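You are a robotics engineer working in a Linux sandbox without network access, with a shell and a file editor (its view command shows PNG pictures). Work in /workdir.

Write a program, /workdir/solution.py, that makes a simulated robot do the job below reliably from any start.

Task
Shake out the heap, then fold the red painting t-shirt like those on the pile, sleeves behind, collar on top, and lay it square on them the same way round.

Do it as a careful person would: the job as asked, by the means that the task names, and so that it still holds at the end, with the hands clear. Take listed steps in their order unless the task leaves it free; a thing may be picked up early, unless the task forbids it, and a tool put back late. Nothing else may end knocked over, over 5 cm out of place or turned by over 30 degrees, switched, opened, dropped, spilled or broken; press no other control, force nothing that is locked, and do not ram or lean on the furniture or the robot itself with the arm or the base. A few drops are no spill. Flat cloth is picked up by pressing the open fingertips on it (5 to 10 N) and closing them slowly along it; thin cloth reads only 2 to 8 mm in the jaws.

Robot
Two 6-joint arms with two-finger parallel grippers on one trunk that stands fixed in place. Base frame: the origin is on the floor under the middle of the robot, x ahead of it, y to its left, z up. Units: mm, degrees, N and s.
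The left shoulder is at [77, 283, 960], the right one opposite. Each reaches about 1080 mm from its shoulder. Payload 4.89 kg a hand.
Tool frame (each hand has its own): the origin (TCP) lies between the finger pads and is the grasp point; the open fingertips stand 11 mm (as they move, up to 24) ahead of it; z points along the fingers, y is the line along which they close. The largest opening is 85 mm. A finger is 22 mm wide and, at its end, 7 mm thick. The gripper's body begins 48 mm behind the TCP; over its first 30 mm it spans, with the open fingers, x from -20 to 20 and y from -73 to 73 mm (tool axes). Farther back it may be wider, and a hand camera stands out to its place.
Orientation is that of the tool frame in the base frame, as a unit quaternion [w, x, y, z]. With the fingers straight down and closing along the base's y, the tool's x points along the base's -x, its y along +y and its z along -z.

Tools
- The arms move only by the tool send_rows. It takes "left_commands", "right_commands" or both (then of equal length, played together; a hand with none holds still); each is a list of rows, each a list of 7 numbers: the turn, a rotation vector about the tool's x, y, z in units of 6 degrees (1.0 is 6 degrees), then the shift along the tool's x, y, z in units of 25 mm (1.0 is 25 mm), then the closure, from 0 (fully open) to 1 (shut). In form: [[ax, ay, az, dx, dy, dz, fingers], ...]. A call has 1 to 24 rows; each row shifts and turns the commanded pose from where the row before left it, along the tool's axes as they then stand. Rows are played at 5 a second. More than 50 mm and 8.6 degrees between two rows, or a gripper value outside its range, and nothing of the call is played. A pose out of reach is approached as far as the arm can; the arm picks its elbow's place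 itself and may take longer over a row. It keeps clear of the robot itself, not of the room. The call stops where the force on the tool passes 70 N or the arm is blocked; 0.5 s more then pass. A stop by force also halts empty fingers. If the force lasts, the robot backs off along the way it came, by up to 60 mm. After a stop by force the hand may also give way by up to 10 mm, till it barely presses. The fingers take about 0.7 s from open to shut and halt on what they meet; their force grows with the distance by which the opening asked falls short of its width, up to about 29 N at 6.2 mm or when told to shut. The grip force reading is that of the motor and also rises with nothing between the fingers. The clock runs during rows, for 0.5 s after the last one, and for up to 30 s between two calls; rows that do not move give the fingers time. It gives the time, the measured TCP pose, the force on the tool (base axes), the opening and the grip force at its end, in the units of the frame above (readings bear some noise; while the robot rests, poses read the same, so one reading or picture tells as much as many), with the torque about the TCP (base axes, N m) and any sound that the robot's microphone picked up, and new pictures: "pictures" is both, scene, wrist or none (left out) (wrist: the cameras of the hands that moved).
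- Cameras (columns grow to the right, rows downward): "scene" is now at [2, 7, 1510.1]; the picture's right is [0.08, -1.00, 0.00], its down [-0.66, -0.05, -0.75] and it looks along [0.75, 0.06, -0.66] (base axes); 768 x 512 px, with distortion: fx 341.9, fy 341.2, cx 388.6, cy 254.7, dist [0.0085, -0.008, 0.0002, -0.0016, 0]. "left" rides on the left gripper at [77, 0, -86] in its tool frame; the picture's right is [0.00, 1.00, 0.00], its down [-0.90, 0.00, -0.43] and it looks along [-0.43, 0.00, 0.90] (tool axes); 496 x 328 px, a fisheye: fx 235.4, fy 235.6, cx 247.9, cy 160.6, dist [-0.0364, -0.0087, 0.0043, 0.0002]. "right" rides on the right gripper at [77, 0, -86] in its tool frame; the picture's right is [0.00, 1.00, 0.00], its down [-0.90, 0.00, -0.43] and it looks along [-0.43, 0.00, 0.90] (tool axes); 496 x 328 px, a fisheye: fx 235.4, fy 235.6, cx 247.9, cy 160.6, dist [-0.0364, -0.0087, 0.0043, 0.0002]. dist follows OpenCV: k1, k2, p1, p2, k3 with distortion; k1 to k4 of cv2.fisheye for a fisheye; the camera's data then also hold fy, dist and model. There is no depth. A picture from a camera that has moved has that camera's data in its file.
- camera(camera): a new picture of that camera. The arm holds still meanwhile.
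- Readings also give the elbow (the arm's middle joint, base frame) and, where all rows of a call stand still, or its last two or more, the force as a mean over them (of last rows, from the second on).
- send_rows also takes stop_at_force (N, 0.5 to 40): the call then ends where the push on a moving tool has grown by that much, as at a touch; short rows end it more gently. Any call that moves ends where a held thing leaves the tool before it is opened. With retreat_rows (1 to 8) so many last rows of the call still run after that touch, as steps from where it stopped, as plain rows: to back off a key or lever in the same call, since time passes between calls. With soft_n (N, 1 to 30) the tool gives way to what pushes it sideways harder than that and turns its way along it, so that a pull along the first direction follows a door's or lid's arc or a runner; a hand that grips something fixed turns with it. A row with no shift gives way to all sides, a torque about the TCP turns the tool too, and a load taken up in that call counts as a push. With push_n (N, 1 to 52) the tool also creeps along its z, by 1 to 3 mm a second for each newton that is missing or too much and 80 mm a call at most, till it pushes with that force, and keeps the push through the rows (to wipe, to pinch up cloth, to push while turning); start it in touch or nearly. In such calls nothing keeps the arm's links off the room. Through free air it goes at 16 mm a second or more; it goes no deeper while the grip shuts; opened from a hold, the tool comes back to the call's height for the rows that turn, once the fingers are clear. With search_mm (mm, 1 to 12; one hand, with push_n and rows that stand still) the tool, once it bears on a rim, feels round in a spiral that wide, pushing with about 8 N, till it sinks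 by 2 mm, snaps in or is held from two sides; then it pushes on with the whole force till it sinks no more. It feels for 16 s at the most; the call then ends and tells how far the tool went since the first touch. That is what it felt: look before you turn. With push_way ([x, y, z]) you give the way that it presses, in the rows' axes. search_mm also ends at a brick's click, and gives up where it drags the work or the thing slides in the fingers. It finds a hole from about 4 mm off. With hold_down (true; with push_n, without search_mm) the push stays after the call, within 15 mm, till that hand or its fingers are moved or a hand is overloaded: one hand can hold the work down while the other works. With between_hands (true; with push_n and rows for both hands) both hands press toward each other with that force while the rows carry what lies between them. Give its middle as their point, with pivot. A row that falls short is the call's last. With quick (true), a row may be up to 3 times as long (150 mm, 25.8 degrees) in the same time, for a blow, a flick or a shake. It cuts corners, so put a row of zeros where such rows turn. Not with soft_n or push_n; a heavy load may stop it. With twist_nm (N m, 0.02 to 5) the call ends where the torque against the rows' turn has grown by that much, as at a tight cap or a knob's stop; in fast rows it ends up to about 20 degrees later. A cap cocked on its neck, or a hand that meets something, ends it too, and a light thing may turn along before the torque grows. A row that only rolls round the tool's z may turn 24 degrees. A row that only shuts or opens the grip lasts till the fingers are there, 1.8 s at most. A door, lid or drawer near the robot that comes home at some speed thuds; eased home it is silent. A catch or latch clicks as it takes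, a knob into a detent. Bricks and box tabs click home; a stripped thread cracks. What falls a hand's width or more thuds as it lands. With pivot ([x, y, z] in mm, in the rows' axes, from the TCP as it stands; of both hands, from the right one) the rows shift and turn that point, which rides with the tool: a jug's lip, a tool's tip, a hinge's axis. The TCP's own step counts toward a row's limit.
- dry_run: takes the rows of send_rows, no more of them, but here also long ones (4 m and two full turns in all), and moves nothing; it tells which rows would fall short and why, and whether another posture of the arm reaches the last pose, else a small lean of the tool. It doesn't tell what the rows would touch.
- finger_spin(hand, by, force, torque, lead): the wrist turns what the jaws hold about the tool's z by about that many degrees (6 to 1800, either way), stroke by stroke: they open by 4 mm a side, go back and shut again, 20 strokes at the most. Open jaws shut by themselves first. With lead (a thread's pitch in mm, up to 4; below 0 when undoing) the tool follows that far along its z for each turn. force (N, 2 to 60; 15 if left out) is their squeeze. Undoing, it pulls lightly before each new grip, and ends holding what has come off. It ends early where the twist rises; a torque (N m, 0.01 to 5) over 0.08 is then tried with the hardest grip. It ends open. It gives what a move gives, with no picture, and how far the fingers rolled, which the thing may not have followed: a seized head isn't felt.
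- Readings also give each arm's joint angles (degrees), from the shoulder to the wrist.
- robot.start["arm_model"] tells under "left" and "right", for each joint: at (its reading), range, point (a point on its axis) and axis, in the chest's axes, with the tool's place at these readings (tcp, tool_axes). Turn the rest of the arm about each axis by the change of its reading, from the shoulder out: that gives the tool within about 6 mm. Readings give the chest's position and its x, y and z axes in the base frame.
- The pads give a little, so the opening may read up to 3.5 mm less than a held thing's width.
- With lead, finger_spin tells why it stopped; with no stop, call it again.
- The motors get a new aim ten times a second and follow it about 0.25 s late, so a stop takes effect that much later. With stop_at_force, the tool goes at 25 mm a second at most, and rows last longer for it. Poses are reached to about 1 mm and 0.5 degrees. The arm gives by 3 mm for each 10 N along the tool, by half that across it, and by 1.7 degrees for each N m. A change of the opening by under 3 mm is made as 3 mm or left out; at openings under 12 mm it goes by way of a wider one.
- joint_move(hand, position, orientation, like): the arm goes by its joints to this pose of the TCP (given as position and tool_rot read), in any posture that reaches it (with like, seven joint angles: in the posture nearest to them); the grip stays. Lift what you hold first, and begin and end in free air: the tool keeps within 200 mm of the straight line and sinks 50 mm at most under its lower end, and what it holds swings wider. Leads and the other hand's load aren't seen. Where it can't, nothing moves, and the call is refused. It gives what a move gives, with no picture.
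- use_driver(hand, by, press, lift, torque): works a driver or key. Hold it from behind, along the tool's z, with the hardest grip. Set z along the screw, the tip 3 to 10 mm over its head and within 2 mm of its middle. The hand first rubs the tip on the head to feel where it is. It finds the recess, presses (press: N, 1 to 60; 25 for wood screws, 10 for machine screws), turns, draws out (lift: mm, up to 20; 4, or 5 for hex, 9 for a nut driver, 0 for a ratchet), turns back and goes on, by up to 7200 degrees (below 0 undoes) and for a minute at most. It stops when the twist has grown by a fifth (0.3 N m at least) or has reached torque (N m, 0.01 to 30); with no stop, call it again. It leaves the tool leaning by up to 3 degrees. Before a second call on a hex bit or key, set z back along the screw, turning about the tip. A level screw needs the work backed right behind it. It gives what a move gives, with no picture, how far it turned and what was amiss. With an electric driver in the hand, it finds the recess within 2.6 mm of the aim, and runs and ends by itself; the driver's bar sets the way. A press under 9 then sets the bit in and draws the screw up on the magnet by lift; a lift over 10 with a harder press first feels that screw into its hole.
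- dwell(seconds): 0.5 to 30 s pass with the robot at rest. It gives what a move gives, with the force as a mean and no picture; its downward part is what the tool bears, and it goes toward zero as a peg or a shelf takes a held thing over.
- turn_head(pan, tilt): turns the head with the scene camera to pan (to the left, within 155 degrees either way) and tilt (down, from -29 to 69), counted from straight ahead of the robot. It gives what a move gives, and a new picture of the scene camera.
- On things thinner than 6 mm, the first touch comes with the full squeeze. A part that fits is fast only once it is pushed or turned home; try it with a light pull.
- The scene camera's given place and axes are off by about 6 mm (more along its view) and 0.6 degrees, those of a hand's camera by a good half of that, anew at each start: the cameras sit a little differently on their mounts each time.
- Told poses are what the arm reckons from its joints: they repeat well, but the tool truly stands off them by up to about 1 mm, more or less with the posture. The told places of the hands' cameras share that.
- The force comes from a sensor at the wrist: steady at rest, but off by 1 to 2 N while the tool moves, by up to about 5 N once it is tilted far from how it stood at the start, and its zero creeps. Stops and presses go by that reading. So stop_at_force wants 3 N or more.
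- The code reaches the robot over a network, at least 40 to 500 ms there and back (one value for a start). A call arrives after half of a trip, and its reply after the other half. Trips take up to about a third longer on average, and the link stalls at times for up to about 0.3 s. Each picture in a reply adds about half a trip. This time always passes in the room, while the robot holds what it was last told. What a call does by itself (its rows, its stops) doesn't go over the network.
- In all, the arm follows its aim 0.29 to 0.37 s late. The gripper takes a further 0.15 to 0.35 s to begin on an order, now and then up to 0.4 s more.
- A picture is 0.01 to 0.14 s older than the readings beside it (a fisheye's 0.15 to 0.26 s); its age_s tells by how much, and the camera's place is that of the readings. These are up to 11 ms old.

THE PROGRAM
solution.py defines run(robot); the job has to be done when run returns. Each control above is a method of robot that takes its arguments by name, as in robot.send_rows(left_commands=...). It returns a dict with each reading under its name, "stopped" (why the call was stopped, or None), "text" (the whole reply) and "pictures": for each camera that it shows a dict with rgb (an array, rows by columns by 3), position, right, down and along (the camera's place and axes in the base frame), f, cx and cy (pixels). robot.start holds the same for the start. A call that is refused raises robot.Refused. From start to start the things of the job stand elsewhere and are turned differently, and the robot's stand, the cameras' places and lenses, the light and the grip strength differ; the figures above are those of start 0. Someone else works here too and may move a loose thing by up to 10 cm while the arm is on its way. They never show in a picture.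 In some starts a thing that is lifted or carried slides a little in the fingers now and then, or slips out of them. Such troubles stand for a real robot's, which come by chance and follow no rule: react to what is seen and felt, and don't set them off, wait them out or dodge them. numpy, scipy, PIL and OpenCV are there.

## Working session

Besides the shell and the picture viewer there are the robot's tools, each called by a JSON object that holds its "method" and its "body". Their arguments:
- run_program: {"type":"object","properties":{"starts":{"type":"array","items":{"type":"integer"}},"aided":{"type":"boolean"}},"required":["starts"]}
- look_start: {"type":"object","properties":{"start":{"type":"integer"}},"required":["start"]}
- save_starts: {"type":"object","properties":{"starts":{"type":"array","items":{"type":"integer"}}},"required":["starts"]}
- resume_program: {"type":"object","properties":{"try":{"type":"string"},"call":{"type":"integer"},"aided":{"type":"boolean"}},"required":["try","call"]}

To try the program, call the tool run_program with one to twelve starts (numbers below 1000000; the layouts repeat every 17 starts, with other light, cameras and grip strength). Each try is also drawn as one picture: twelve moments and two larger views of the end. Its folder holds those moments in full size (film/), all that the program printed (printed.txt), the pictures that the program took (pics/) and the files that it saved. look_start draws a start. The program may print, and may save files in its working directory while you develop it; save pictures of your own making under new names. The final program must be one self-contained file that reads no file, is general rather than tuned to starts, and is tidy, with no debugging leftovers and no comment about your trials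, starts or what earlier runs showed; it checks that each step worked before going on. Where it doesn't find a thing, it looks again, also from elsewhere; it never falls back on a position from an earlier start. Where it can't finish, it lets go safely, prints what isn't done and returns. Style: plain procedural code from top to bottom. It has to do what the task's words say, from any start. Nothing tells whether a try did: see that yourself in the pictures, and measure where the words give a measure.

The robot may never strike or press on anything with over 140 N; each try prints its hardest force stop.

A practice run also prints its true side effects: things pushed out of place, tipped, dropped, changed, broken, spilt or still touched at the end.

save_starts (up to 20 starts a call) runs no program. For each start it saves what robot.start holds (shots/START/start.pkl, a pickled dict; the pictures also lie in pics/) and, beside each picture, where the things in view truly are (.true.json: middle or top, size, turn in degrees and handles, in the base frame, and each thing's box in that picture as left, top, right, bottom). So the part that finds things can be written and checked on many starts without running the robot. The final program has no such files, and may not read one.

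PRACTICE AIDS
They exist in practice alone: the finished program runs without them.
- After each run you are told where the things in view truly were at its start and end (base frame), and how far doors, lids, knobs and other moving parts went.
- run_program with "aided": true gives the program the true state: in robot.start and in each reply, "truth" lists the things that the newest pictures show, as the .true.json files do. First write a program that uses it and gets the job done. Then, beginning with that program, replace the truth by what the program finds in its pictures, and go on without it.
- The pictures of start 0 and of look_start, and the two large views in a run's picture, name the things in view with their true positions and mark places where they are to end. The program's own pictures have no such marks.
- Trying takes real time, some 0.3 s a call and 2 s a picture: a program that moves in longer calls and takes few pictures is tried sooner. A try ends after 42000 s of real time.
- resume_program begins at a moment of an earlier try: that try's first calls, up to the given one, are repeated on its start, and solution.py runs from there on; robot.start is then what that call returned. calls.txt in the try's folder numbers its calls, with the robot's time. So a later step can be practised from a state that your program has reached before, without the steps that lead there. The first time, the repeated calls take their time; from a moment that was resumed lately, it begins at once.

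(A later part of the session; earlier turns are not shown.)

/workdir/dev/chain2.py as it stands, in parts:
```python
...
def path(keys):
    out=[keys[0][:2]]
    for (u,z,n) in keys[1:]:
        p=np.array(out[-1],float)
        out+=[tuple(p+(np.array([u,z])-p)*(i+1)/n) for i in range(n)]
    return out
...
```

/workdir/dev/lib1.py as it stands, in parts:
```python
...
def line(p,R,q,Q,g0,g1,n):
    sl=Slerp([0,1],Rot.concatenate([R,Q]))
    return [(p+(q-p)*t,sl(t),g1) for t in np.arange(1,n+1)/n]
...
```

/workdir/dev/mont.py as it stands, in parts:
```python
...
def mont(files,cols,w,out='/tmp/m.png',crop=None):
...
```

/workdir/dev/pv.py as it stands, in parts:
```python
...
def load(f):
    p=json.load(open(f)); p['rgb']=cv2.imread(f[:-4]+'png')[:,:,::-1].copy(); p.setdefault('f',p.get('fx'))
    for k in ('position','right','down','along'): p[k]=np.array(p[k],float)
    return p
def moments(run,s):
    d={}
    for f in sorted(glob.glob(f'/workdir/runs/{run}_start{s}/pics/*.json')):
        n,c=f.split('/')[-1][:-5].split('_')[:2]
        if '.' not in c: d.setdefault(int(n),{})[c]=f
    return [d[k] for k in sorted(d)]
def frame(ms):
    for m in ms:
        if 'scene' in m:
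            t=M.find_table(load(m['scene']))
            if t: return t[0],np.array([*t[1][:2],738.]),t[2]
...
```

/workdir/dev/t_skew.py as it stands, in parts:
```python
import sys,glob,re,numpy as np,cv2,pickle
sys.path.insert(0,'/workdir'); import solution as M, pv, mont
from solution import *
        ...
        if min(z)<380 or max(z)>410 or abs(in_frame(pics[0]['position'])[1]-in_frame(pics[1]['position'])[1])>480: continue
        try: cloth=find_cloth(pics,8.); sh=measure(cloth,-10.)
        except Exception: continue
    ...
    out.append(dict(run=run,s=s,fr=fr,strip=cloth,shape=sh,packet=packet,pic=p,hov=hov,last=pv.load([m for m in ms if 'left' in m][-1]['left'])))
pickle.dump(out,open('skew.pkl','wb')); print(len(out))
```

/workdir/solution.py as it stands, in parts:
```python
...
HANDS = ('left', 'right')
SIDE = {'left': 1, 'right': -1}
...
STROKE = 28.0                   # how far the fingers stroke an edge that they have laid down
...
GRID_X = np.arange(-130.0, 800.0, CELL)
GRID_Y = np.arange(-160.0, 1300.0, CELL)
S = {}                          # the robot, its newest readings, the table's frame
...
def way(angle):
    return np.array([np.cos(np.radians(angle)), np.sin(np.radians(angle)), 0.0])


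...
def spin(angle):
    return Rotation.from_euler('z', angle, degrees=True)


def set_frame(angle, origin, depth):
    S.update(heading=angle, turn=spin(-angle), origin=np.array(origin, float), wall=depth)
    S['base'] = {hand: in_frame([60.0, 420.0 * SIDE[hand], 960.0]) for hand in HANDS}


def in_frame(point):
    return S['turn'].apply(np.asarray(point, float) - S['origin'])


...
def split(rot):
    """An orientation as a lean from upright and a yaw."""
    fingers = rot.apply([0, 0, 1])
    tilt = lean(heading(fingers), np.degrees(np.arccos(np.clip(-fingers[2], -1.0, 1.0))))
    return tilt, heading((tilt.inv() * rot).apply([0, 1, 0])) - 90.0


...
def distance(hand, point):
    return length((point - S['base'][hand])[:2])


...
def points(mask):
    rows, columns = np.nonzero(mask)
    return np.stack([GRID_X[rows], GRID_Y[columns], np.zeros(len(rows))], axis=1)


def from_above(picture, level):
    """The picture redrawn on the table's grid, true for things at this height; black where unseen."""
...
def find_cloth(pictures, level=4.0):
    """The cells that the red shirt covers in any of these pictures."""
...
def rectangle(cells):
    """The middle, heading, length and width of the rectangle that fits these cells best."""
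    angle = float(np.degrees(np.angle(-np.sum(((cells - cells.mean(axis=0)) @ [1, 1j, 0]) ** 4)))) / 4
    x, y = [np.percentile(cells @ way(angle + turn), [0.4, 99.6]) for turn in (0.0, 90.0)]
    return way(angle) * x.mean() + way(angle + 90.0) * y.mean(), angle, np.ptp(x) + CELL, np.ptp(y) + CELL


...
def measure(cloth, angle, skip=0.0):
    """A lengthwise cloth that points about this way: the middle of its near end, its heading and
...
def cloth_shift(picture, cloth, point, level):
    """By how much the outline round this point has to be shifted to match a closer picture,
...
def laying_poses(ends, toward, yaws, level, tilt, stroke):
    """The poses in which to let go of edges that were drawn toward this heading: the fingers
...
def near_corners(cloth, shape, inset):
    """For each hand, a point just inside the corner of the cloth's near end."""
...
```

```bash
cd /workdir/dev; sed -i 's/if min(z)<380 or max(z)>410 or abs(in_frame(pics\[0\]\[.position.\])\[1\]-in_frame(pics\[1\]\[.position.\])\[1\])>480: continue/if min(z)<300 or abs(z[0]-z[1])>60 or abs(in_frame(pics[0]["position"])[1]-in_frame(pics[1]["position"])[1])>520: continue/; s/measure(cloth,-10.)/measure(cloth,-15.)/' t_skew.py; python3 t_skew.py 020 021 022 023 024; cat > t_skew2.py <<'E'
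import sys,numpy as np,cv2,pickle
sys.path.insert(0,'/workdir'); import solution as M, mont
from solution import *
ims=[]
for r in pickle.load(open('skew.pkl','rb')):
    set_frame(*r['fr']); o,a,_,_=r['shape']; c=r['packet']
    fo,fa,size,sl=measure(c,a)
    cells=points(c)-fo; al,ac=cells@way(fa),cells@way(fa+90)
    ys=np.arange(-70,71,10.); xs=[al[abs(ac-y)<5].min() for y in ys]
    slope=np.degrees(np.arctan(np.polyfit(ys,xs,1)[0]))
    fill=c.sum()*4/size/np.median(sl[:,1]-sl[:,2])
    w=sl[:,1]-sl[:,2]
    print(r['run'],r['s'],'turn %5.1f foldskew %5.1f size %3.0f x %3.0f maxw %3.0f fill %.2f'%(fa-a,slope,size,np.median(w),w.max(),fill),'bulge',(abs(sl[:,1:]).max(0)-abs(np.median(sl[:,1:],axis=0))).round(),'<<<' if abs(fa-a)>3 or abs(slope)>3 else '')
    set_frame(r['fr'][0]+a,r['fr'][1]+spin(r['fr'][0]).apply(o),1e4)
    M.S['origin']=M.S['origin']-spin(r['fr'][0]+a).apply([0,300,0])
    v=from_above(r['pic'],16.); x0=(fo-o)@way(a)
    i0,j0=np.searchsorted(GRID_X,x0+125),np.searchsorted(GRID_Y,300)
    im=cv2.resize(v[i0-80:i0+81,j0-80:j0+81][::-1,::-1,::-1],(322,322),interpolation=cv2.INTER_CUBIC)
    cv2.line(im,(161,0),(161,322),(255,255,0),1)
    cv2.putText(im,r['s'],(4,18),0,0.6,(0,0,0),2); ims.append(im)
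mont.mont(ims,10,200)
E
python3 t_skew2.py
```

```text
020 132 no strip
021 166 no strip
021 183 no strip
022 217 no strip
56
020 120 turn   1.7 foldskew  -2.1 size 261 x 215 maxw 223 fill 0.96 bulge [4. 4.] 
020 122 turn  -0.0 foldskew   5.4 size 256 x 211 maxw 214 fill 0.96 bulge [5. 4.] <<<
020 123 turn   4.8 foldskew   2.1 size 246 x 202 maxw 206 fill 0.97 bulge [6. 4.] <<<
020 124 turn   0.9 foldskew  -2.3 size 268 x 213 maxw 217 fill 0.97 bulge [4. 6.] 
020 127 turn  -0.6 foldskew  -1.2 size 251 x 198 maxw 204 fill 0.95 bulge [4. 3.] 
020 129 turn  17.1 foldskew -28.8 size 363 x 231 maxw 376 fill 0.90 bulge [138.  28.] <<<
020 131 turn   5.9 foldskew   2.7 size 251 x 215 maxw 219 fill 0.96 bulge [2. 3.] <<<
020 133 turn   2.6 foldskew   4.2 size 257 x 198 maxw 204 fill 0.97 bulge [4. 3.] <<<
020 134 turn   8.1 foldskew   1.9 size 260 x 195 maxw 204 fill 0.95 bulge [6. 4.] <<<
020 135 turn   2.3 foldskew   0.1 size 255 x 210 maxw 218 fill 0.98 bulge [3. 6.] 
020 149 turn  -0.9 foldskew  -0.8 size 253 x 200 maxw 205 fill 0.96 bulge [6. 3.] 
021 136 turn  53.8 foldskew -15.1 size 377 x 140 maxw 209 fill 1.03 bulge [17. 25.] <<<
021 137 turn  13.9 foldskew -44.0 size 402 x 179 maxw 264 fill 0.95 bulge [138.  65.] <<<
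021 139 turn   6.9 foldskew  -8.5 size 438 x 181 maxw 389 fill 1.05 bulge [197.  29.] <<<
021 141 turn  12.8 foldskew -48.8 size 420 x 227 maxw 353 fill 0.84 bulge [163. 105.] <<<
021 142 turn  23.6 foldskew -34.6 size 433 x 286 maxw 335 fill 0.82 bulge [72. 78.] <<<
021 146 turn  21.0 foldskew   1.9 size 375 x 145 maxw 192 fill 0.89 bulge [30. 49.] <<<
021 147 turn  21.5 foldskew -19.7 size 362 x 229 maxw 371 fill 1.04 bulge [119.  17.] <<<
021 150 turn  29.1 foldskew -52.8 size 425 x 124 maxw 153 fill 0.88 bulge [55. 28.] <<<Traceback (most recent call last):
  File "/workdir/dev/t_skew2.py", line 9, in <module>
    ys=np.arange(-70,71,10.); xs=[al[abs(ac-y)<5].min() for y in ys]
                                  ~~~~~~~~~~~~~~~~~~~^^
    return umr_minimum(a, axis, None, out, keepdims, initial, where)
ValueError: zero-size array to reduction operation minimum which has no identity
```

View /tmp/m.png

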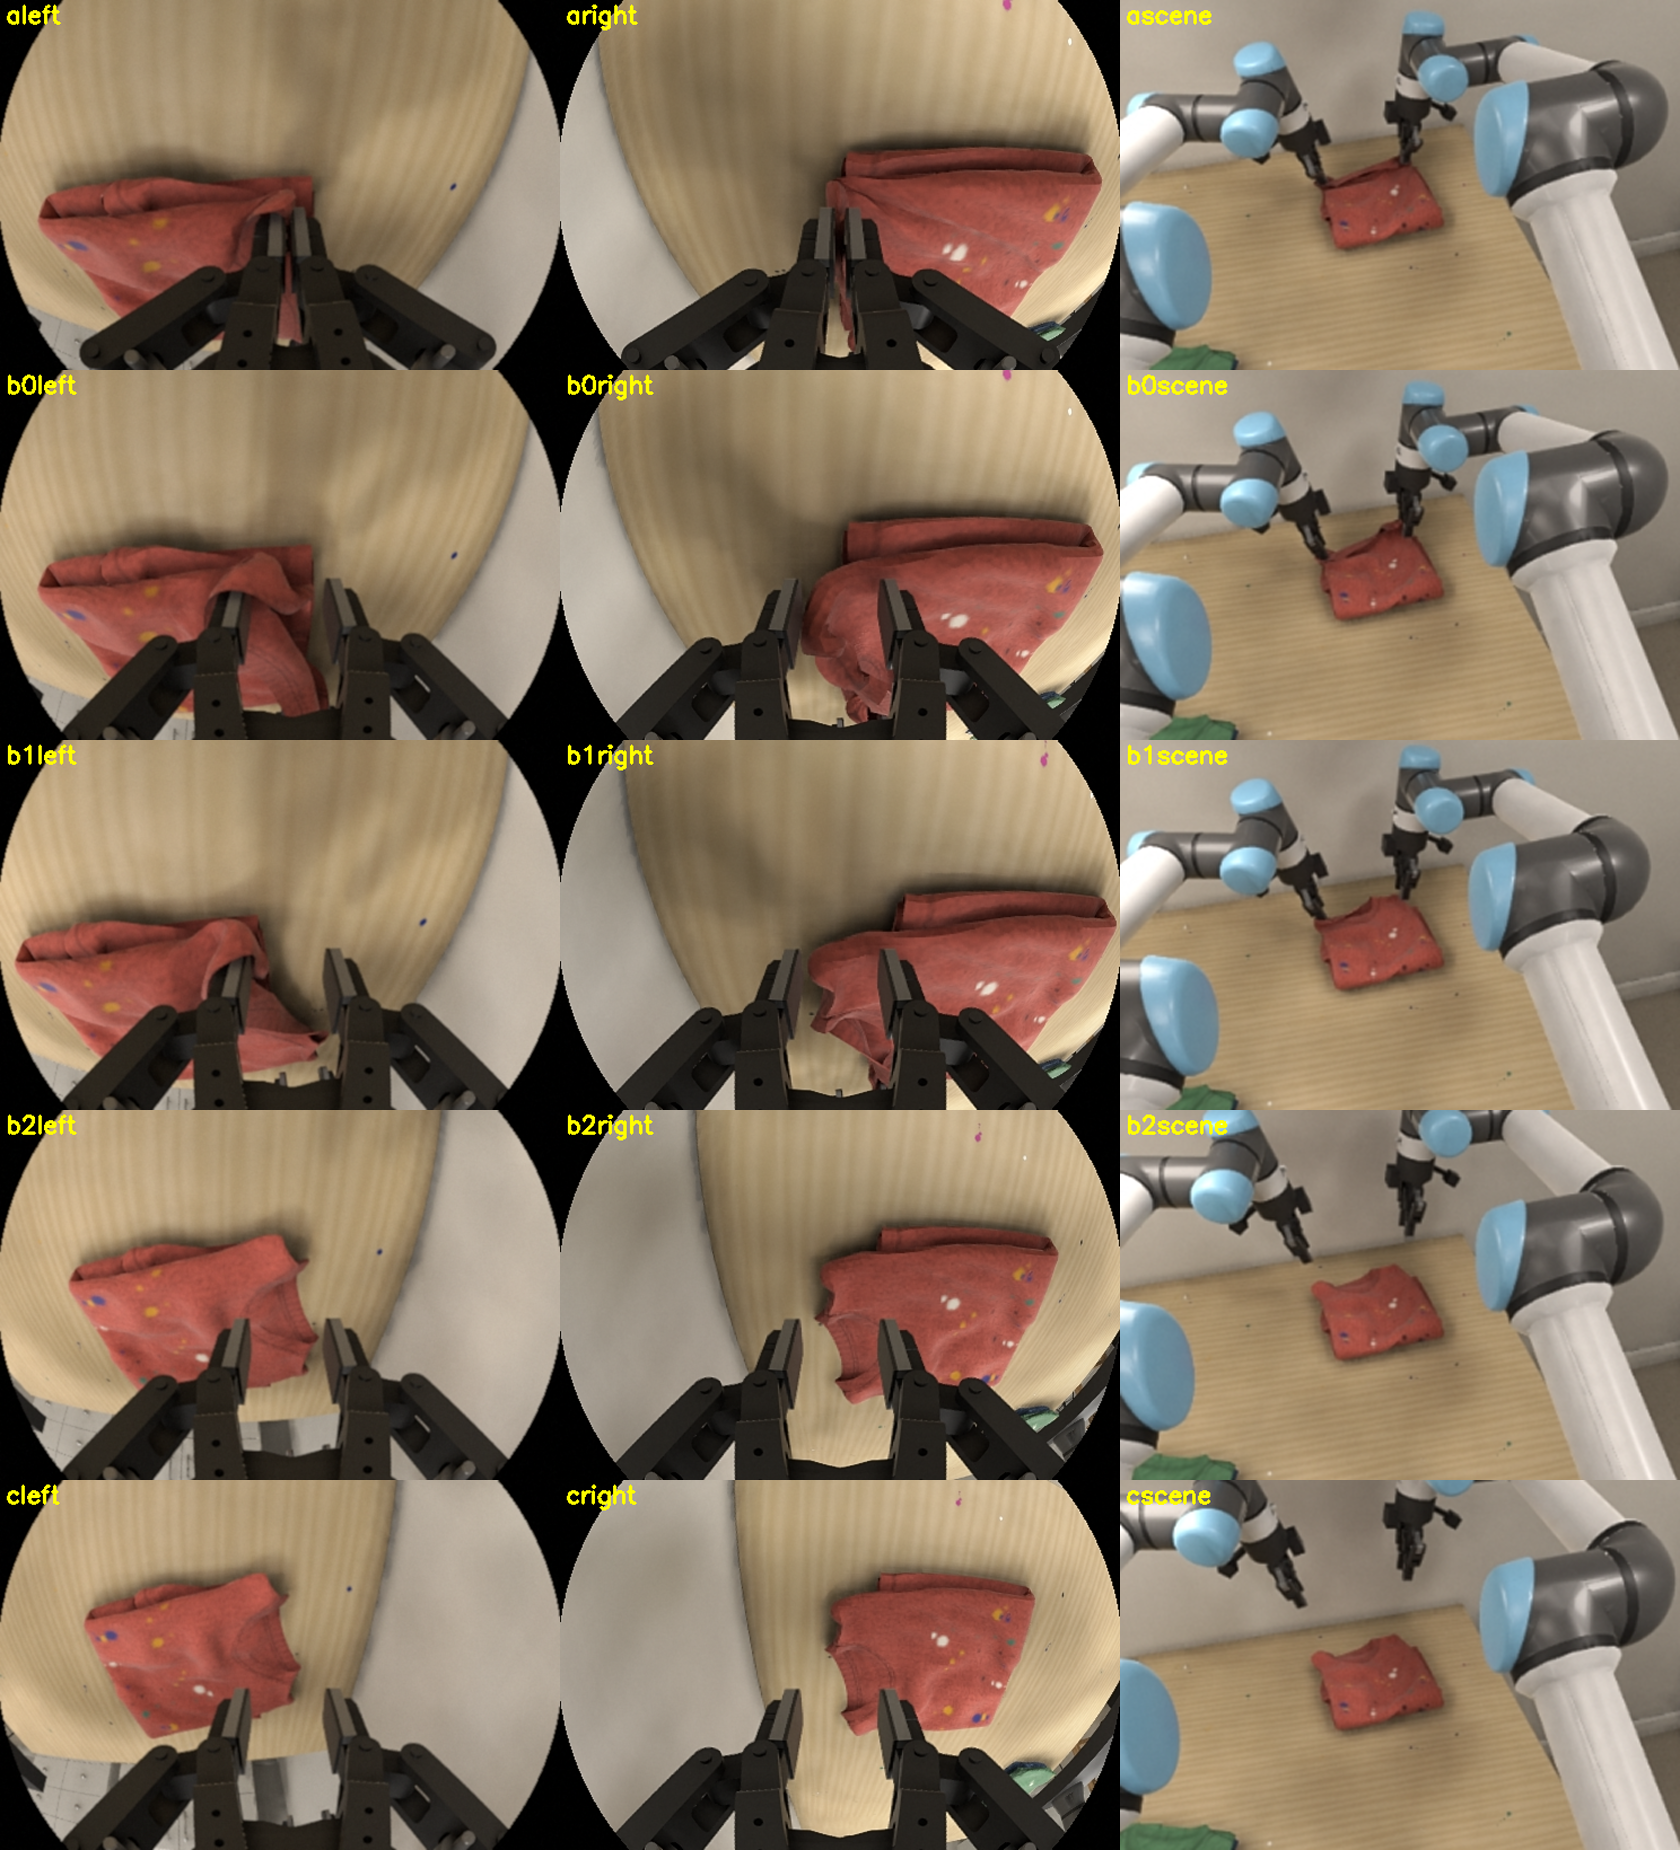

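```bash
cd /workdir/dev; cat > t_skew.py <<'E'
import sys,glob,re,numpy as np,cv2,pickle
sys.path.insert(0,'/workdir'); import solution as M, pv, mont
from solution import *
out=[]
for run in sys.argv[1:]:
  for d in sorted(glob.glob(f'/workdir/runs/{run}_start*')):
    s=d.split('start')[-1]
    ms=pv.moments(run,s); fr=pv.frame(ms)
    if fr is None: continue
    set_frame(*fr); n=0
    for i in range(16,len(ms)-2):
        if any(h not in ms[j] for h in HANDS for j in (i,i+1,i+2)): continue
        pics=[pv.load(ms[i][h]) for h in HANDS]
        z=[in_frame(p['position'])[2] for p in pics]
        if min(z)<300: continue
        try:
            cloth=find_cloth(pics,8.); sh=measure(cloth,-15.); w=sh[3][:,1]-sh[3][:,2]
            if not (sh[2]>430 and 170<np.percentile(w,20) and np.percentile(w,90)<265): continue
            p=pv.load(ms[i+2]['left']); packet=find_cloth([p],16.)
            if measure(packet,sh[1])[2]>330: continue
        except Exception: continue
        hov={h:pv.load(ms[i+1][h]) for h in HANDS}; n+=1
        out.append(dict(run=run,s=s,fr=fr,strip=cloth,shape=sh,packet=packet,pic=p,hov=hov,last=pv.load([m for m in ms if 'left' in m][-1]['left'])))
    if not n: print(run,s,'no strip')
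pickle.dump(out,open('skew.pkl','wb')); print(len(out))
E
python3 t_skew.py 015 020 021 022 023 024; python3 t_skew2.py
```

```text
015 105 no strip
015 115 no strip
015 117 no strip
020 129 no strip
020 132 no strip
022 217 no strip
66
015 102 turn   1.0 foldskew   1.5 size 257 x 208 maxw 215 fill 0.98 bulge [4. 3.] 
015 103 turn  12.5 foldskew   8.0 size 252 x 241 maxw 245 fill 0.94 bulge [3. 5.] <<<
015 104 turn   2.3 foldskew   2.8 size 253 x 216 maxw 218 fill 0.97 bulge [2. 3.] 
015 106 turn   0.7 foldskew  -3.1 size 225 x 193 maxw 200 fill 0.93 bulge [8. 4.] <<<
015 108 turn   3.6 foldskew   0.8 size 247 x 207 maxw 220 fill 0.97 bulge [8. 5.] <<<
015 109 turn   4.4 foldskew  -0.4 size 245 x 209 maxw 212 fill 0.97 bulge [2. 3.] <<<
015 111 turn  -0.1 foldskew  -1.8 size 243 x 200 maxw 212 fill 0.94 bulge [6. 6.] 
015 112 turn  -0.6 foldskew  -5.3 size 266 x 200 maxw 215 fill 0.92 bulge [10.  4.] <<<
015 113 turn   8.7 foldskew   3.0 size 244 x 207 maxw 214 fill 0.97 bulge [8. 3.] <<<
020 120 turn   1.7 foldskew  -2.1 size 261 x 215 maxw 223 fill 0.96 bulge [4. 4.] 
020 122 turn  -0.0 foldskew   5.4 size 256 x 211 maxw 214 fill 0.96 bulge [5. 4.] <<<
020 123 turn   4.8 foldskew   2.1 size 246 x 202 maxw 206 fill 0.97 bulge [6. 4.] <<<
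020 124 turn   0.9 foldskew  -2.3 size 268 x 213 maxw 217 fill 0.97 bulge [4. 6.] 
020 127 turn  -0.6 foldskew  -1.2 size 251 x 198 maxw 204 fill 0.95 bulge [4. 3.] 
020 131 turn   5.9 foldskew   2.7 size 251 x 215 maxw 219 fill 0.96 bulge [2. 3.] <<<
020 133 turn   2.6 foldskew   4.2 size 257 x 198 maxw 204 fill 0.97 bulge [4. 3.] <<<
020 134 turn   8.1 foldskew   1.9 size 260 x 195 maxw 204 fill 0.95 bulge [6. 4.] <<<
020 135 turn   2.3 foldskew   0.1 size 255 x 210 maxw 218 fill 0.98 bulge [3. 6.] 
020 149 turn  -0.9 foldskew  -0.8 size 253 x 200 maxw 205 fill 0.96 bulge [6. 3.] 
021 136 turn   1.0 foldskew   1.6 size 309 x 195 maxw 209 fill 0.83 bulge [7. 7.] 
021 137 turn   8.1 foldskew   4.1 size 264 x 210 maxw 224 fill 0.99 bulge [ 4. 12.] <<<
021 139 turn  -0.1 foldskew   3.5 size 314 x 188 maxw 199 fill 0.82 bulge [5. 8.] <<<
021 141 turn   4.5 foldskew   1.7 size 249 x 204 maxw 206 fill 0.95 bulge [6. 3.] <<<
021 142 turn   1.8 foldskew   2.2 size 254 x 206 maxw 211 fill 0.97 bulge [4. 2.] 
021 146 turn   3.0 foldskew  -0.7 size 254 x 205 maxw 211 fill 0.94 bulge [4. 3.] 
021 147 turn   1.2 foldskew  -5.4 size 261 x 200 maxw 204 fill 0.90 bulge [2. 3.] <<<
021 150 turn   1.3 foldskew  -2.4 size 242 x 209 maxw 212 fill 0.97 bulge [1. 3.] 
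021 152 turn   2.4 foldskew   1.9 size 251 x 207 maxw 213 fill 0.97 bulge [3. 2.] 
021 166 turn   3.2 foldskew  -2.7 size 271 x 220 maxw 223 fill 0.90 bulge [7. 3.] <<<
021 183 turn   3.5 foldskew   1.8 size 247 x 204 maxw 210 fill 0.97 bulge [3. 3.] <<<
021 200 turn   7.7 foldskew   5.9 size 259 x 219 maxw 234 fill 0.96 bulge [ 6. 11.] <<<
022 137 turn   1.8 foldskew   1.1 size 257 x 212 maxw 215 fill 0.95 bulge [1. 2.] 
022 141 turn   7.1 foldskew   3.0 size 242 x 221 maxw 235 fill 0.96 bulge [3. 7.] <<<
022 146 turn   2.7 foldskew  -1.5 size 253 x 204 maxw 207 fill 0.93 bulge [3. 2.] 
022 150 turn   1.4 foldskew  -2.6 size 244 x 196 maxw 205 fill 0.95 bulge [3. 7.] 
022 152 turn   1.4 foldskew  -0.4 size 254 x 209 maxw 212 fill 0.96 bulge [4. 2.] 
022 158 turn   0.4 foldskew  -1.5 size 257 x 211 maxw 216 fill 0.96 bulge [3. 2.] 
022 161 turn  -0.6 foldskew   1.3 size 314 x 186 maxw 202 fill 0.84 bulge [ 5. 11.] 
022 231 turn   3.8 foldskew  -1.1 size 251 x 217 maxw 221 fill 0.94 bulge [2. 3.] <<<
022 234 turn   3.5 foldskew   1.0 size 266 x 213 maxw 225 fill 0.97 bulge [5. 8.] <<<
022 251 turn   2.7 foldskew   2.8 size 247 x 214 maxw 227 fill 0.97 bulge [10.  4.] 
022 268 turn   4.9 foldskew   2.7 size 265 x 224 maxw 228 fill 0.97 bulge [3. 5.] <<<
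023 300 turn   5.1 foldskew  -0.8 size 259 x 212 maxw 218 fill 0.96 bulge [5. 3.] <<<
023 301 turn   2.5 foldskew   0.1 size 262 x 212 maxw 214 fill 0.97 bulge [2. 4.] 
023 302 turn   0.8 foldskew  -1.8 size 255 x 203 maxw 209 fill 0.96 bulge [3. 3.] 
023 303 turn   2.7 foldskew   1.5 size 244 x 204 maxw 208 fill 0.96 bulge [2. 2.] 
023 304 turn   5.9 foldskew   0.6 size 257 x 208 maxw 212 fill 0.96 bulge [7. 5.] <<<
023 305 turn   4.4 foldskew   2.8 size 244 x 191 maxw 201 fill 0.97 bulge [6. 5.] <<<
023 306 turn   2.8 foldskew  -0.0 size 268 x 204 maxw 214 fill 0.97 bulge [8. 3.] 
023 307 turn   4.3 foldskew   1.8 size 271 x 205 maxw 215 fill 0.97 bulge [9. 3.] <<<
023 308 turn   5.4 foldskew   6.1 size 248 x 202 maxw 214 fill 0.96 bulge [9. 3.] <<<
023 309 turn   1.0 foldskew   1.1 size 245 x 209 maxw 215 fill 0.97 bulge [3. 2.] 
023 310 turn   1.2 foldskew  -0.5 size 254 x 206 maxw 210 fill 0.94 bulge [3. 2.] 
023 311 turn  -0.3 foldskew  -1.3 size 255 x 207 maxw 211 fill 0.95 bulge [3. 2.] 
024 312 turn   3.6 foldskew   3.4 size 254 x 204 maxw 214 fill 0.96 bulge [8. 6.] <<<
024 313 turn   4.9 foldskew  -2.1 size 266 x 205 maxw 215 fill 0.94 bulge [13.  5.] <<<
024 314 turn   2.5 foldskew   0.5 size 248 x 202 maxw 208 fill 0.98 bulge [4. 3.] 
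024 315 turn  13.5 foldskew   6.6 size 243 x 226 maxw 237 fill 0.94 bulge [ 8. 16.] <<<
024 316 turn   1.2 foldskew  -2.7 size 268 x 214 maxw 218 fill 0.94 bulge [3. 7.] 
024 317 turn   1.5 foldskew   0.8 size 250 x 208 maxw 215 fill 0.96 bulge [5. 2.] 
024 318 turn   2.0 foldskew  -1.1 size 254 x 206 maxw 209 fill 0.95 bulge [1. 1.] 
024 319 turn   2.0 foldskew  -0.7 size 244 x 213 maxw 220 fill 0.96 bulge [6. 5.] 
024 320 turn   2.1 foldskew  -0.9 size 259 x 205 maxw 210 fill 0.94 bulge [5. 2.] 
024 321 turn   3.5 foldskew   0.1 size 265 x 203 maxw 209 fill 0.95 bulge [8. 2.] <<<
024 322 turn   4.8 foldskew   0.1 size 250 x 206 maxw 212 fill 0.97 bulge [3. 3.] <<<
024 323 turn   7.0 foldskew   0.4 size 247 x 203 maxw 206 fill 0.97 bulge [2. 3.] <<<
```

View /tmp/m.png

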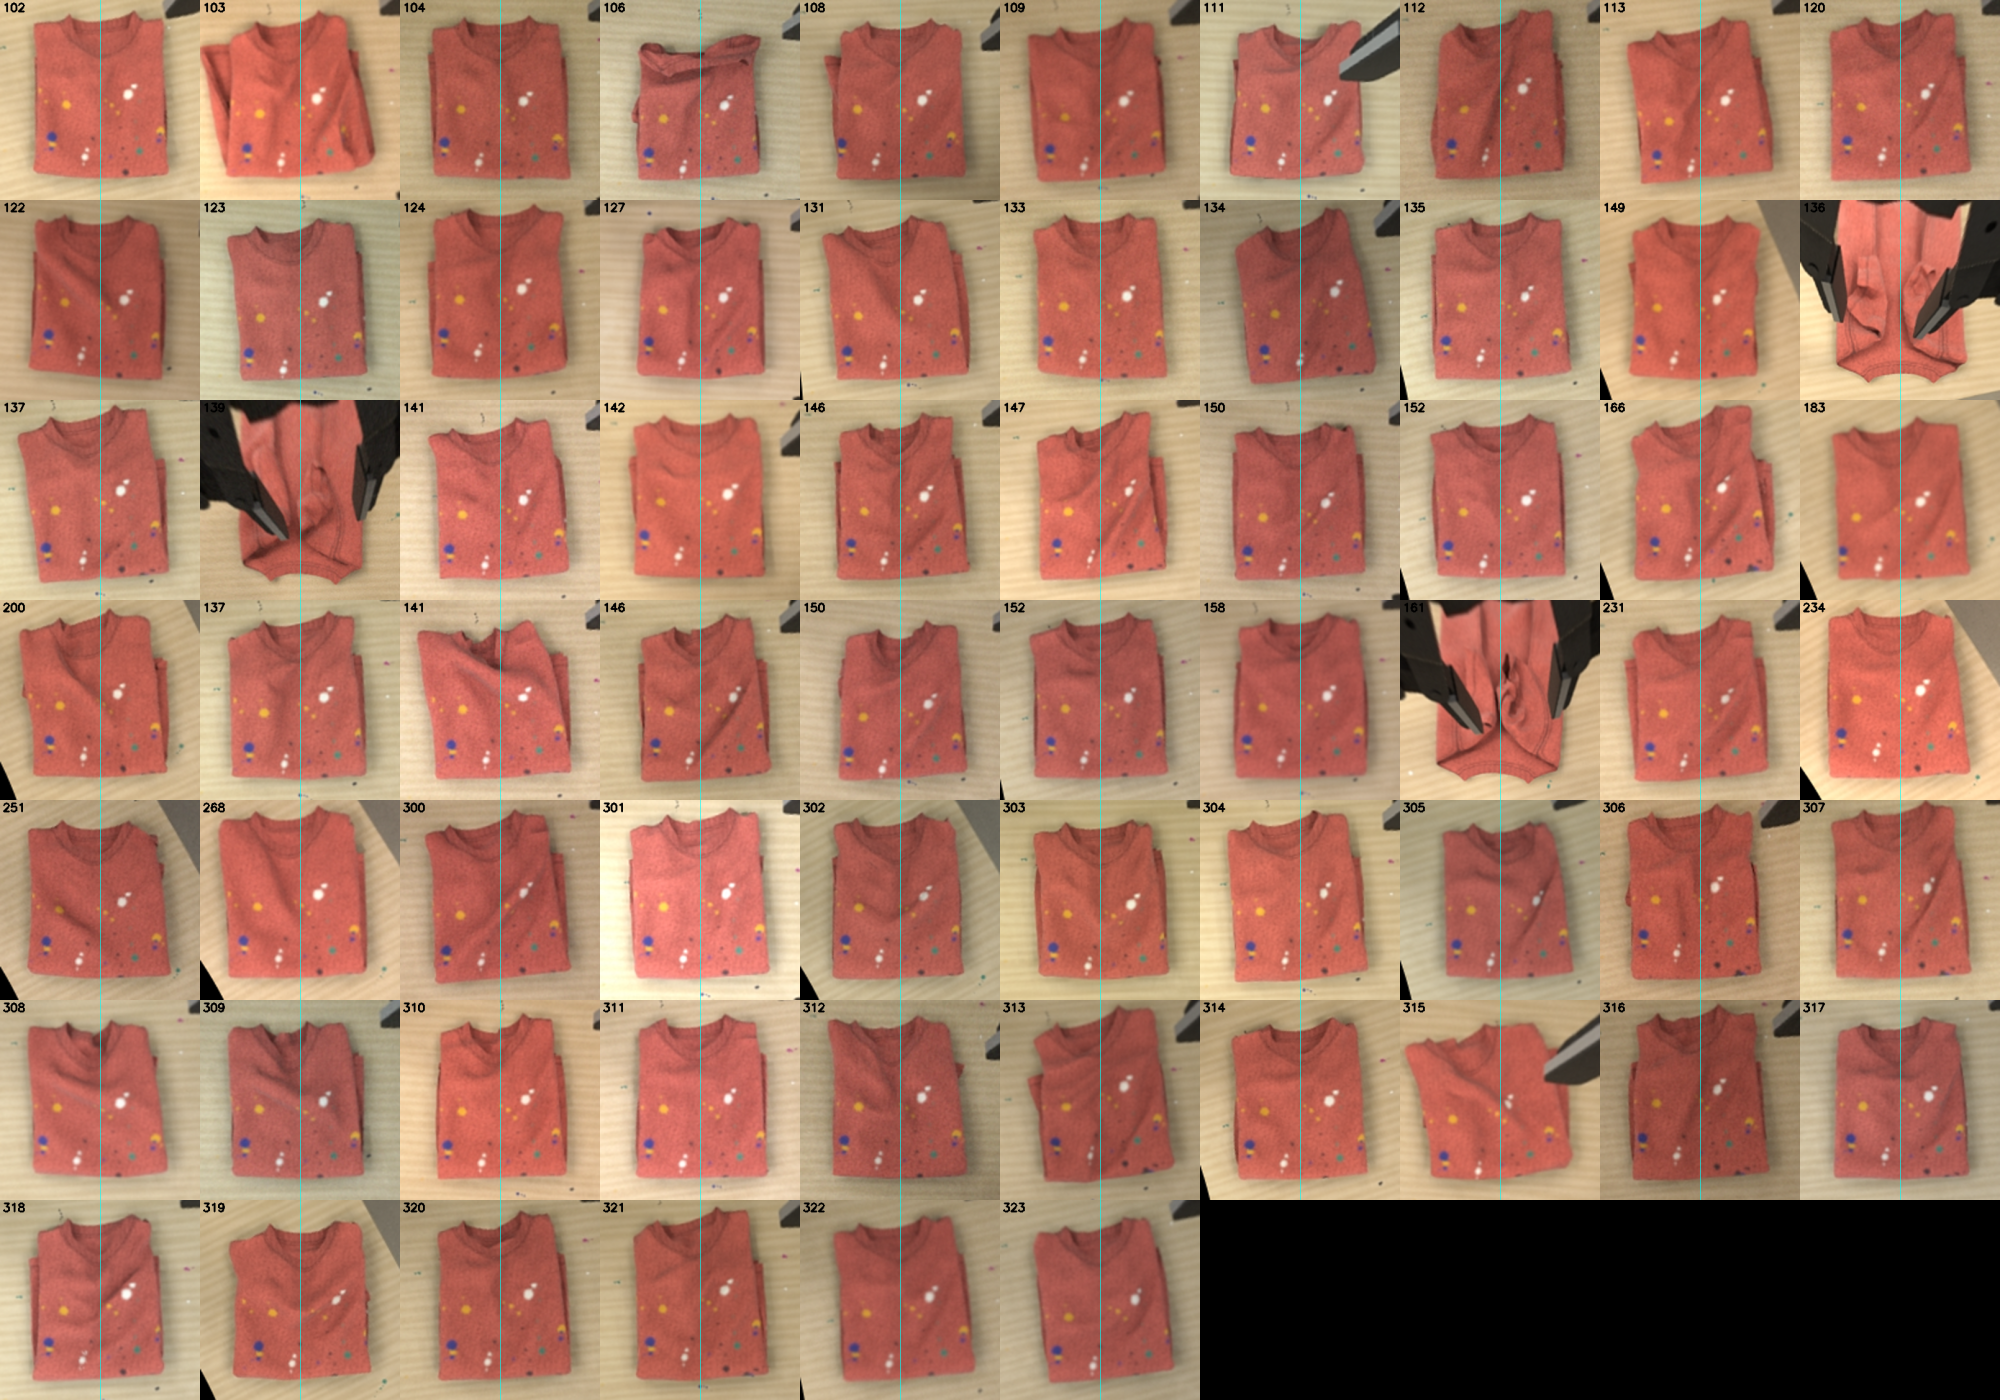

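```bash
cd /workdir/dev; cat > t_skew3.py <<'E'
import sys,numpy as np,cv2,pickle
sys.path.insert(0,'/workdir'); import solution as M
from solution import *
rows=[]
for r in pickle.load(open('skew.pkl','rb')):
    if r['run']<'020': continue
    set_frame(*r['fr']); o,a,_,sl0=r['shape']; c=r['packet']
    fo,fa,size,sl=measure(c,a)
    if size>300: continue
    cells=points(c)-fo; al,ac=cells@way(fa),cells@way(fa+90)
    ys=np.arange(-70,71,10.); xs=[al[abs(ac-y)<5].min() for y in ys]
    slope=np.degrees(np.arctan(np.polyfit(ys,xs,1)[0]))
    ahead,left=way(a),way(a+90)
    g=near_corners(r['strip'],r['shape'],18.); far=2*244+7
    sh={h:cloth_shift(r['hov'][h],r['strip'],g[h],10.)[0] for h in HANDS}
    ends={h:p+sh[h]+ahead*(far-2*(p-o)@ahead)+left*SIDE[h]*4 for h,p in g.items()}
    back=0
    while any(distance(h,e+ahead*(STROKE-back))>1072 for h,e in ends.items()): back+=10
    ends={h:e-ahead*back for h,e in ends.items()}
    f=laying_poses(ends,a,dict(left=a-90,right=a+90),28.,20.,STROKE)
    tl={h:np.degrees(np.arcsin([f[h][1].apply([0,0,1])@ahead,f[h][1].apply([0,0,1])@left])) for h in HANDS}
    gl={h:((g[h]-o)@ahead,(g[h]-o)@left) for h in HANDS}
    row=[fa-a,slope,fa-a-slope,size,(fo-o)@left,back,*tl['left'],*tl['right'],*gl['left'],*gl['right'],sh['left']@ahead,sh['left']@left,sh['right']@ahead,sh['right']@left,distance('left',ends['left']),distance('right',ends['right'])]
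    rows.append(row); print(r['s'],'L%-2d'%(int(r['s'])%17),' '.join('%5.0f'%v if i>2 else '%5.1f'%v for i,v in enumerate(row)))
A=np.array(rows); names='turn skew foldturn size lat back Lfwd Lside Rfwd Rside gLa gLc gRa gRc sLa sLc sRa sRc dL dR'.split()
print('       ',' '.join('%5s'%n[:5] for n in names)); print('mean   ',' '.join('%5.1f'%v for v in A.mean(0)))
C=np.corrcoef(A.T)
for i in range(4): print('%-7s'%names[i][:7],' '.join('%5.2f'%v for v in C[i]))
E
python3 t_skew3.py
```

```text
120 L1    1.7  -2.1   3.8   261    -2     0     1   -10    18    24    35    91    24   -84     0     0     0     0   876   998
122 L3   -0.0   5.4  -5.5   256     3     0    32    -4   -15    10    28    80    28   -79     6    -4     2    -0   999   753
123 L4    4.8   2.1   2.6   246   -10     0    -8   -10     9    16    40    82    24   -82    -4    -4     4    -2   793   950
124 L5    0.9  -2.3   3.2   268     2     0     0   -10    -5    10    29    86    28   -82     4     3     3     5   871   860
127 L8   -0.6  -1.2   0.6   251    -2     0     0   -10    16    22    27    77    28   -79    -2     2     4    -4   821   993
131 L12   5.9   2.7   3.2   251   -11     0    -4   -10    -6    10    35    84    23   -78    -3    -3    -2    -2   822   887
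133 L14   2.6   4.2  -1.6   257    -5     0    -4   -10    -6    10    33    84    22   -76    -3     4    -2    -2   816   865
134 L15   8.1   1.9   6.2   260   -24     0     5   -10    16    24    42    92    16   -78    -3    -9     2     2   909   999
135 L16   2.3   0.1   2.2   255    -3     0     0   -10    -5    10    33    89    26   -80     6    -0     3    -1   805   888
149 L13  -0.9  -0.8  -0.1   253    10     0     5    -8    13    36    36    92    35   -88    -0    -9    -4     0   895  1037
137 L1    8.1   4.1   4.0   264   -12     0     0   -10     9    18    33    83    22   -76     4     3     0     0   860   967
141 L5    4.5   1.7   2.8   249   -11     0     0   -10    -0    10    31    83    24   -76    -0     2     0    -4   862   900
142 L6    1.8   2.2  -0.5   254    -0     0    27    -8   -21    10    34    84    24   -78    -2    -0     2    -4   993   561
146 L10   3.0  -0.7   3.7   254    -6     0     1   -10    11    18    31    80    26   -76    -4    -0     2     0   894   973
147 L11   1.2  -5.4   6.5   261    -7     0    -8   -10    19    37    42    87    18   -80    -7    -5     2     2   792  1036
150 L14   1.3  -2.4   3.7   242    -1     0   -10   -10    -0    10    31    82    27   -80    -2    -0     0    -4   826   911
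152 L16   2.4   1.9   0.5   251    -3     0     1   -10   -10    10    36    86    27   -82     3    -1     3    -1   803   878
166 L13   3.2  -2.7   5.8   271   -13    80     2   -10    14    50    43    89    20   -80     4    -5    11     0   844  1057
183 L13   3.5   1.8   1.7   247    -7    50     5    -7    14    48    31    85    29   -85    -3     1    -3     1   899  1058
200 L13   7.7   5.9   1.8   259   -11    50     8    -6    17    49    32    86    30   -82     4    -7    -2    -1   911  1058
137 L1    1.8   1.1   0.6   257     0     0    -4   -10    12    21    43    94    20   -80    -2    -2     0    -2   846   976
141 L5    7.1   3.0   4.0   242   -12     0    -4   -10    -1    10    35    85    22   -78    -2     2     2    -2   860   896
146 L10   2.7  -1.5   4.2   253   -12     0     4   -10    11    18    33    79    23   -76    -2    -0     0    -2   904   972
150 L14   1.4  -2.6   4.0   244    -6     0   -15   -10    -0    10    29    77    26   -76    -2     0    -2    -4   799   904
152 L16   1.4  -0.4   1.7   254    -2     0     1   -10    -5    10    35    86    25   -82     3    -1     3    -1   804   892
158 L5    0.4  -1.5   2.0   257    -2     0     1   -10    -5    10    33    86    26   -79     0     0     2     0   857   854
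231 L10   3.8  -1.1   4.9   251    -4     0     4   -10    13    20    36    86    22   -78    -2    -0     0    -2   908   976
234 L13   3.5   1.0   2.6   266     1     0     8    -6     7    32    32    88    26   -81     0     7     2     4   910  1028
251 L13   2.7   2.8  -0.1   247    -1     0     5    -7     9    35    38    90    31   -87     8    -5     3     2   899  1033
268 L13   4.9   2.7   2.2   265    -2     0     8    -6     8    35    35    86    26   -86     8    -2     5     3   906  1033
300 L11   5.1  -0.8   6.0   259    -8     0    -9   -10    19    31    33    87    26   -79     0     0     2    -2   806  1024
301 L12   2.5   0.1   2.3   262    -2     0   -10   -10    -0    10    37    92    31   -87     2     0     0    -2   801   909
302 L13   0.8  -1.8   2.6   255     4     0     8    -6     9    38    33    84    26   -86     4    -2     5    -4   912  1036
303 L14   2.7   1.5   1.2   244    -7     0   -14   -10    -6    10    37    81    22   -76    -2    -4    -2    -2   791   861
304 L15   5.9   0.6   5.3   257    -6     0     6   -11    18    23    30    81    25   -76     2     2     6    -1   912   997
305 L16   4.4   2.8   1.5   244   -17     0     1   -10    -6    10    36    83    20   -76     4   -16     3    -1   810   897
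306 L0    2.8  -0.0   2.8   268     4     0    15   -10    12    22    32    86    26   -81    -2     1    -2    -1   945   985
307 L1    4.3   1.8   2.5   271    -9     0     1   -10    15    23    33    86    25   -76    -0     2     4    -1   880   990
308 L2    5.4   6.1  -0.7   248    -4     0    20    -4   -20    10    30    82    27   -76     6     1     0     0   962   679
309 L3    1.0   1.1  -0.1   245     3     0    28    -2   -19    10    31    85    29   -82     7   -11    -0     2   990   730
310 L4    1.2  -0.5   1.7   254    -4     0   -10   -10     7    15    30    79    30   -80    -2     2    -0    -2   807   946
311 L5   -0.3  -1.3   1.0   255    -3     0    -4   -10   -10    10    33    85    26   -81     1    -4     2     2   848   850
312 L6    3.6   3.4   0.2   254    -2     0    30    -9   -20    10    29    83    30   -80     2     0     2     0   996   555
313 L7    4.9  -2.1   7.0   266   -14     0     6   -11    11    19    30    84    26   -79     2     2     8     1   915   976
314 L8    2.5   0.5   2.1   248    -3     0     1   -10    -5    10    34    87    24   -83     0     4    -1     2   817   891
315 L9   13.5   6.6   6.9   243   -14     0     4   -11    -1    10    41    91    25   -83    -4     2     2    -0   927   864
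316 L10   1.2  -2.7   3.9   268     2     0     6   -11    12    18    25    84    27   -78     1     4     8    -1   920   975
317 L11   1.5   0.8   0.7   250    -3     0   -14   -10     9    21    39    92    37   -85    -2     2     1     8   763   980
318 L12   2.0  -1.1   3.1   254     2     0    -4   -10     2    12    30    80    22   -77     2     0     7    -3   837   919
319 L13   2.0  -0.7   2.7   244    -5     0     9    -6    10    37    38    93    26   -97    -2    -8    -1    -3   906  1039
320 L14   2.1  -0.9   3.1   259   -10     0    -9   -10   -11    10    37    85    23   -80    -1    -6     2     2   804   856
321 L15   3.5   0.1   3.5   265    -8     0     1   -10    13    20    38    84    22   -76    -2    -0     0    -2   897   982
322 L16   4.8   0.1   4.7   250   -16     0     1   -10    -1    10    35    87    23   -79    -0    -6     3     5   804   912
323 L0    7.0   0.4   6.6   247   -20     0    10    -9     9    21    34    87    20   -78     3   -10     2     1   928   973
         turn  skew foldt  size   lat  back  Lfwd Lside  Rfwd Rside   gLa   gLc   gRa   gRc   sLa   sLc   sRa   sRc    dL    dR
mean      3.2   0.6   2.6 254.8  -5.4   3.3   2.5  -9.1   3.4  19.3  34.0  85.3  25.4 -80.3   0.4  -1.5   1.7  -0.4 869.6 926.2
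turn     1.00  0.57  0.50 -0.08 -0.71  0.12  0.04 -0.16  0.14  0.04  0.24  0.14 -0.34  0.22 -0.04  0.01  0.05  0.04  0.16  0.08
skew     0.57  1.00 -0.42 -0.24 -0.20  0.03  0.38  0.33 -0.36 -0.14  0.04  0.02  0.08  0.09  0.25 -0.04 -0.23  0.00  0.32 -0.35
foldtur  0.50 -0.42  1.00  0.17 -0.57  0.10 -0.36 -0.52  0.53  0.19  0.22  0.13 -0.46  0.14 -0.31  0.05  0.30  0.04 -0.16  0.46
size    -0.08 -0.24  0.17  1.00  0.12  0.18  0.07 -0.10  0.34  0.30 -0.04  0.16 -0.06  0.10  0.15  0.30  0.38  0.23  0.12  0.26
```

```bash
cd /workdir/runs; for d in 020_* 021_* 022_*; do echo -n "$d: "; grep -h ' half send9\| half send1[0-9]' $d/log.txt 2>/dev/null | head -3 | sed 's/.*l:\(\[[^]]*\]\) g\([0-9.]*\).*r:\(\[[^]]*\]\) g\([0-9.]*\).*/L\1 \2 R\3 \4/' | grep -v ' 85\| 52\.\| 51\.' | tr '\n' '|'; echo; done; grep -h 'half' 022_start141/log.txt | cut -c1-200
```

```text
020_start120: L[642, 313, 53] 5.1 R[627, 118, 61] 6.1|
020_start122: L[568, 352, 61] 4.0 R[582, 188, 58] 4.4|
020_start123: L[592, 346, 58] 2.5 R[608, 173, 61] 4.4|
020_start124: L[639, 292, 59] 4.4 R[617, 115, 59] 4.0|
020_start127: L[668, 346, 57] 3.5 R[659, 167, 59] 5.7|
020_start129: 
020_start131: L[621, 279, 55] 2.9 R[592, 108, 57] 5.5|
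020_start132: 
020_start133: L[610, 287, 58] 2.9 R[594, 109, 57] 4.4|
020_start134: L[596, 300, 58] 3.6 R[587, 119, 62] 6.0|
020_start135: L[658, 289, 54] 3.5 R[608, 113, 57] 6.8|
020_start149: L[461, 216, 56] 4.7 R[368, 47, 63] 5.9|
021_start136: 
021_start137: L[628, 284, 55] 4.1 R[604, 109, 60] 4.1|
021_start139: 
021_start141: L[621, 349, 57] 2.9 R[618, 166, 58] 6.5|
021_start142: L[485, 302, 62] 4.3 R[504, 118, 59] 4.3|
021_start146: L[478, 300, 57] 3.5 R[465, 126, 59] 4.3|
021_start147: L[506, 297, 56] 6.5 R[494, 117, 64] 5.5|
021_start150: L[605, 337, 56] 3.1 R[602, 157, 54] 5.5|
021_start152: L[658, 282, 54] 6.8 R[604, 107, 57] 6.8|
021_start166: L[376, 307, 56] 4.0 R[321, 125, 63] 6.5|
021_start183: L[417, 264, 56] 2.7 R[329, 95, 61] 6.3|
021_start200: L[433, 252, 53] 2.8 R[347, 95, 63] 5.6|
022_start137: L[618, 306, 55] 4.3 R[612, 111, 58] 4.1|
022_start141: L[619, 338, 57] 2.4 R[619, 157, 56] 4.1|
022_start146: L[482, 285, 57] 4.1 R[472, 113, 58] 4.1|L[368, 161, 279] 84.8 R[36, -328, 270] 84.8|
022_start150: L[580, 352, 58] 4.7 R[582, 180, 54] 4.7|
022_start152: L[660, 290, 57] 3.3 R[615, 112, 55] 6.4|
022_start158: L[617, 294, 58] 3.6 R[602, 116, 58] 4.8|
022_start161: 
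022_start217: 
022_start231: L[486, 284, 56] 2.3 R[471, 100, 59] 4.3|
022_start234: L[484, 195, 57] 6.8 R[382, 31, 62] 4.5|
022_start251: L[459, 204, 56] 6.4 R[359, 41, 63] 4.8|
022_start268: L[471, 210, 55] 2.4 R[374, 46, 62] 3.2|
#65 half send4 real 5461 sim 176.4 l:[196, 379, 139] g52.3 f0.1 F[0, 0, 0] r:[169, 175, 138] g52.1 f0.0 F[0, -1, 0]  
#66 half send3 real 5479 sim 178.2 l:[195, 363, 30] g52.3 f0.2 F[0, 0, 0] r:[173, 192, 31] g52.1 f0.1 F[0, -1, 0]  
#67 half send1P real 5609 sim 181.4 l:[196, 363, 31] g13.7 f1.0 F[1, 0, 7] r:[173, 193, 31] g13.2 f1.4 F[1, -1, 7]  
#68 half send5 real 5713 sim 183.4 l:[194, 363, 51] g2.4 f34.7 F[0, 0, -1] r:[173, 192, 52] g4.1 f35.1 F[0, 0, 0]  
#69 half send9 real 5886 sim 187.0 l:[619, 338, 57] g2.4 f35.0 F[0, -1, -1] r:[619, 157, 56] g4.1 f34.9 F[-1, 0, 1]  
#70 half send12 real 6045 sim 191.9 l:[515, 197, 279] g85.2 f0.1 F[0, 0, 1] r:[230, -229, 274] g84.7 f0.0 F[0, 0, 0]  
```

```bash
cd /workdir/dev; cat > t_skew4.py <<'E'
import sys,numpy as np,cv2,pickle
sys.path.insert(0,'/workdir'); import solution as M, mont, pv
from solution import *
ims=[]
for r in pickle.load(open('skew.pkl','rb')):
    if r['run']<'023' and (r['run'],r['s']) not in [('022','141'),('021','137'),('021','200'),('020','134'),('020','131'),('022','268')]: continue
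    set_frame(*r['fr']); o,a,_,sl0=r['shape']; c=r['packet']; fa=measure(c,a)[1]
    g=near_corners(r['strip'],r['shape'],18.); sh={h:cloth_shift(r['hov'][h],r['strip'],g[h],10.)[0] for h in HANDS}
    gl={h:((g[h]+sh[h]-o)@way(a),(g[h]+sh[h]-o)@way(a+90)) for h in HANDS}
    set_frame(r['fr'][0]+a,r['fr'][1]+spin(r['fr'][0]).apply(o),1e4); M.S['origin']=M.S['origin']-spin(r['fr'][0]+a).apply([0,300,0])
    v=from_above(r['hov']['left'],8.); j0=np.searchsorted(GRID_Y,300); v[:,:j0]=from_above(r['hov']['right'],8.)[:,:j0]
    i0=np.searchsorted(GRID_X,0)
    im=cv2.resize(v[i0-12:i0+63,j0-66:j0+67][::-1,::-1,::-1],None,fx=3,fy=3,interpolation=cv2.INTER_CUBIC)
    px=lambda x,y:(int(199.5-y*1.5),int(187.5-x*1.5))
    cv2.line(im,px(-20,0),px(120,0),(255,255,0),1); cv2.line(im,px(0,130),px(0,-130),(255,255,0),1)
    for h in HANDS: cv2.rectangle(im,px(gl[h][0]-26,gl[h][1]-11),px(gl[h][0]+26,gl[h][1]+11),(0,255,0),1)
    cv2.putText(im,'%s %.0f'%(r['s'],fa-a),(4,18),0,0.7,(255,255,255),2); ims.append(im)
mont.mont(ims,5,399)
E
python3 t_skew4.py
```

```text
(no output)
```

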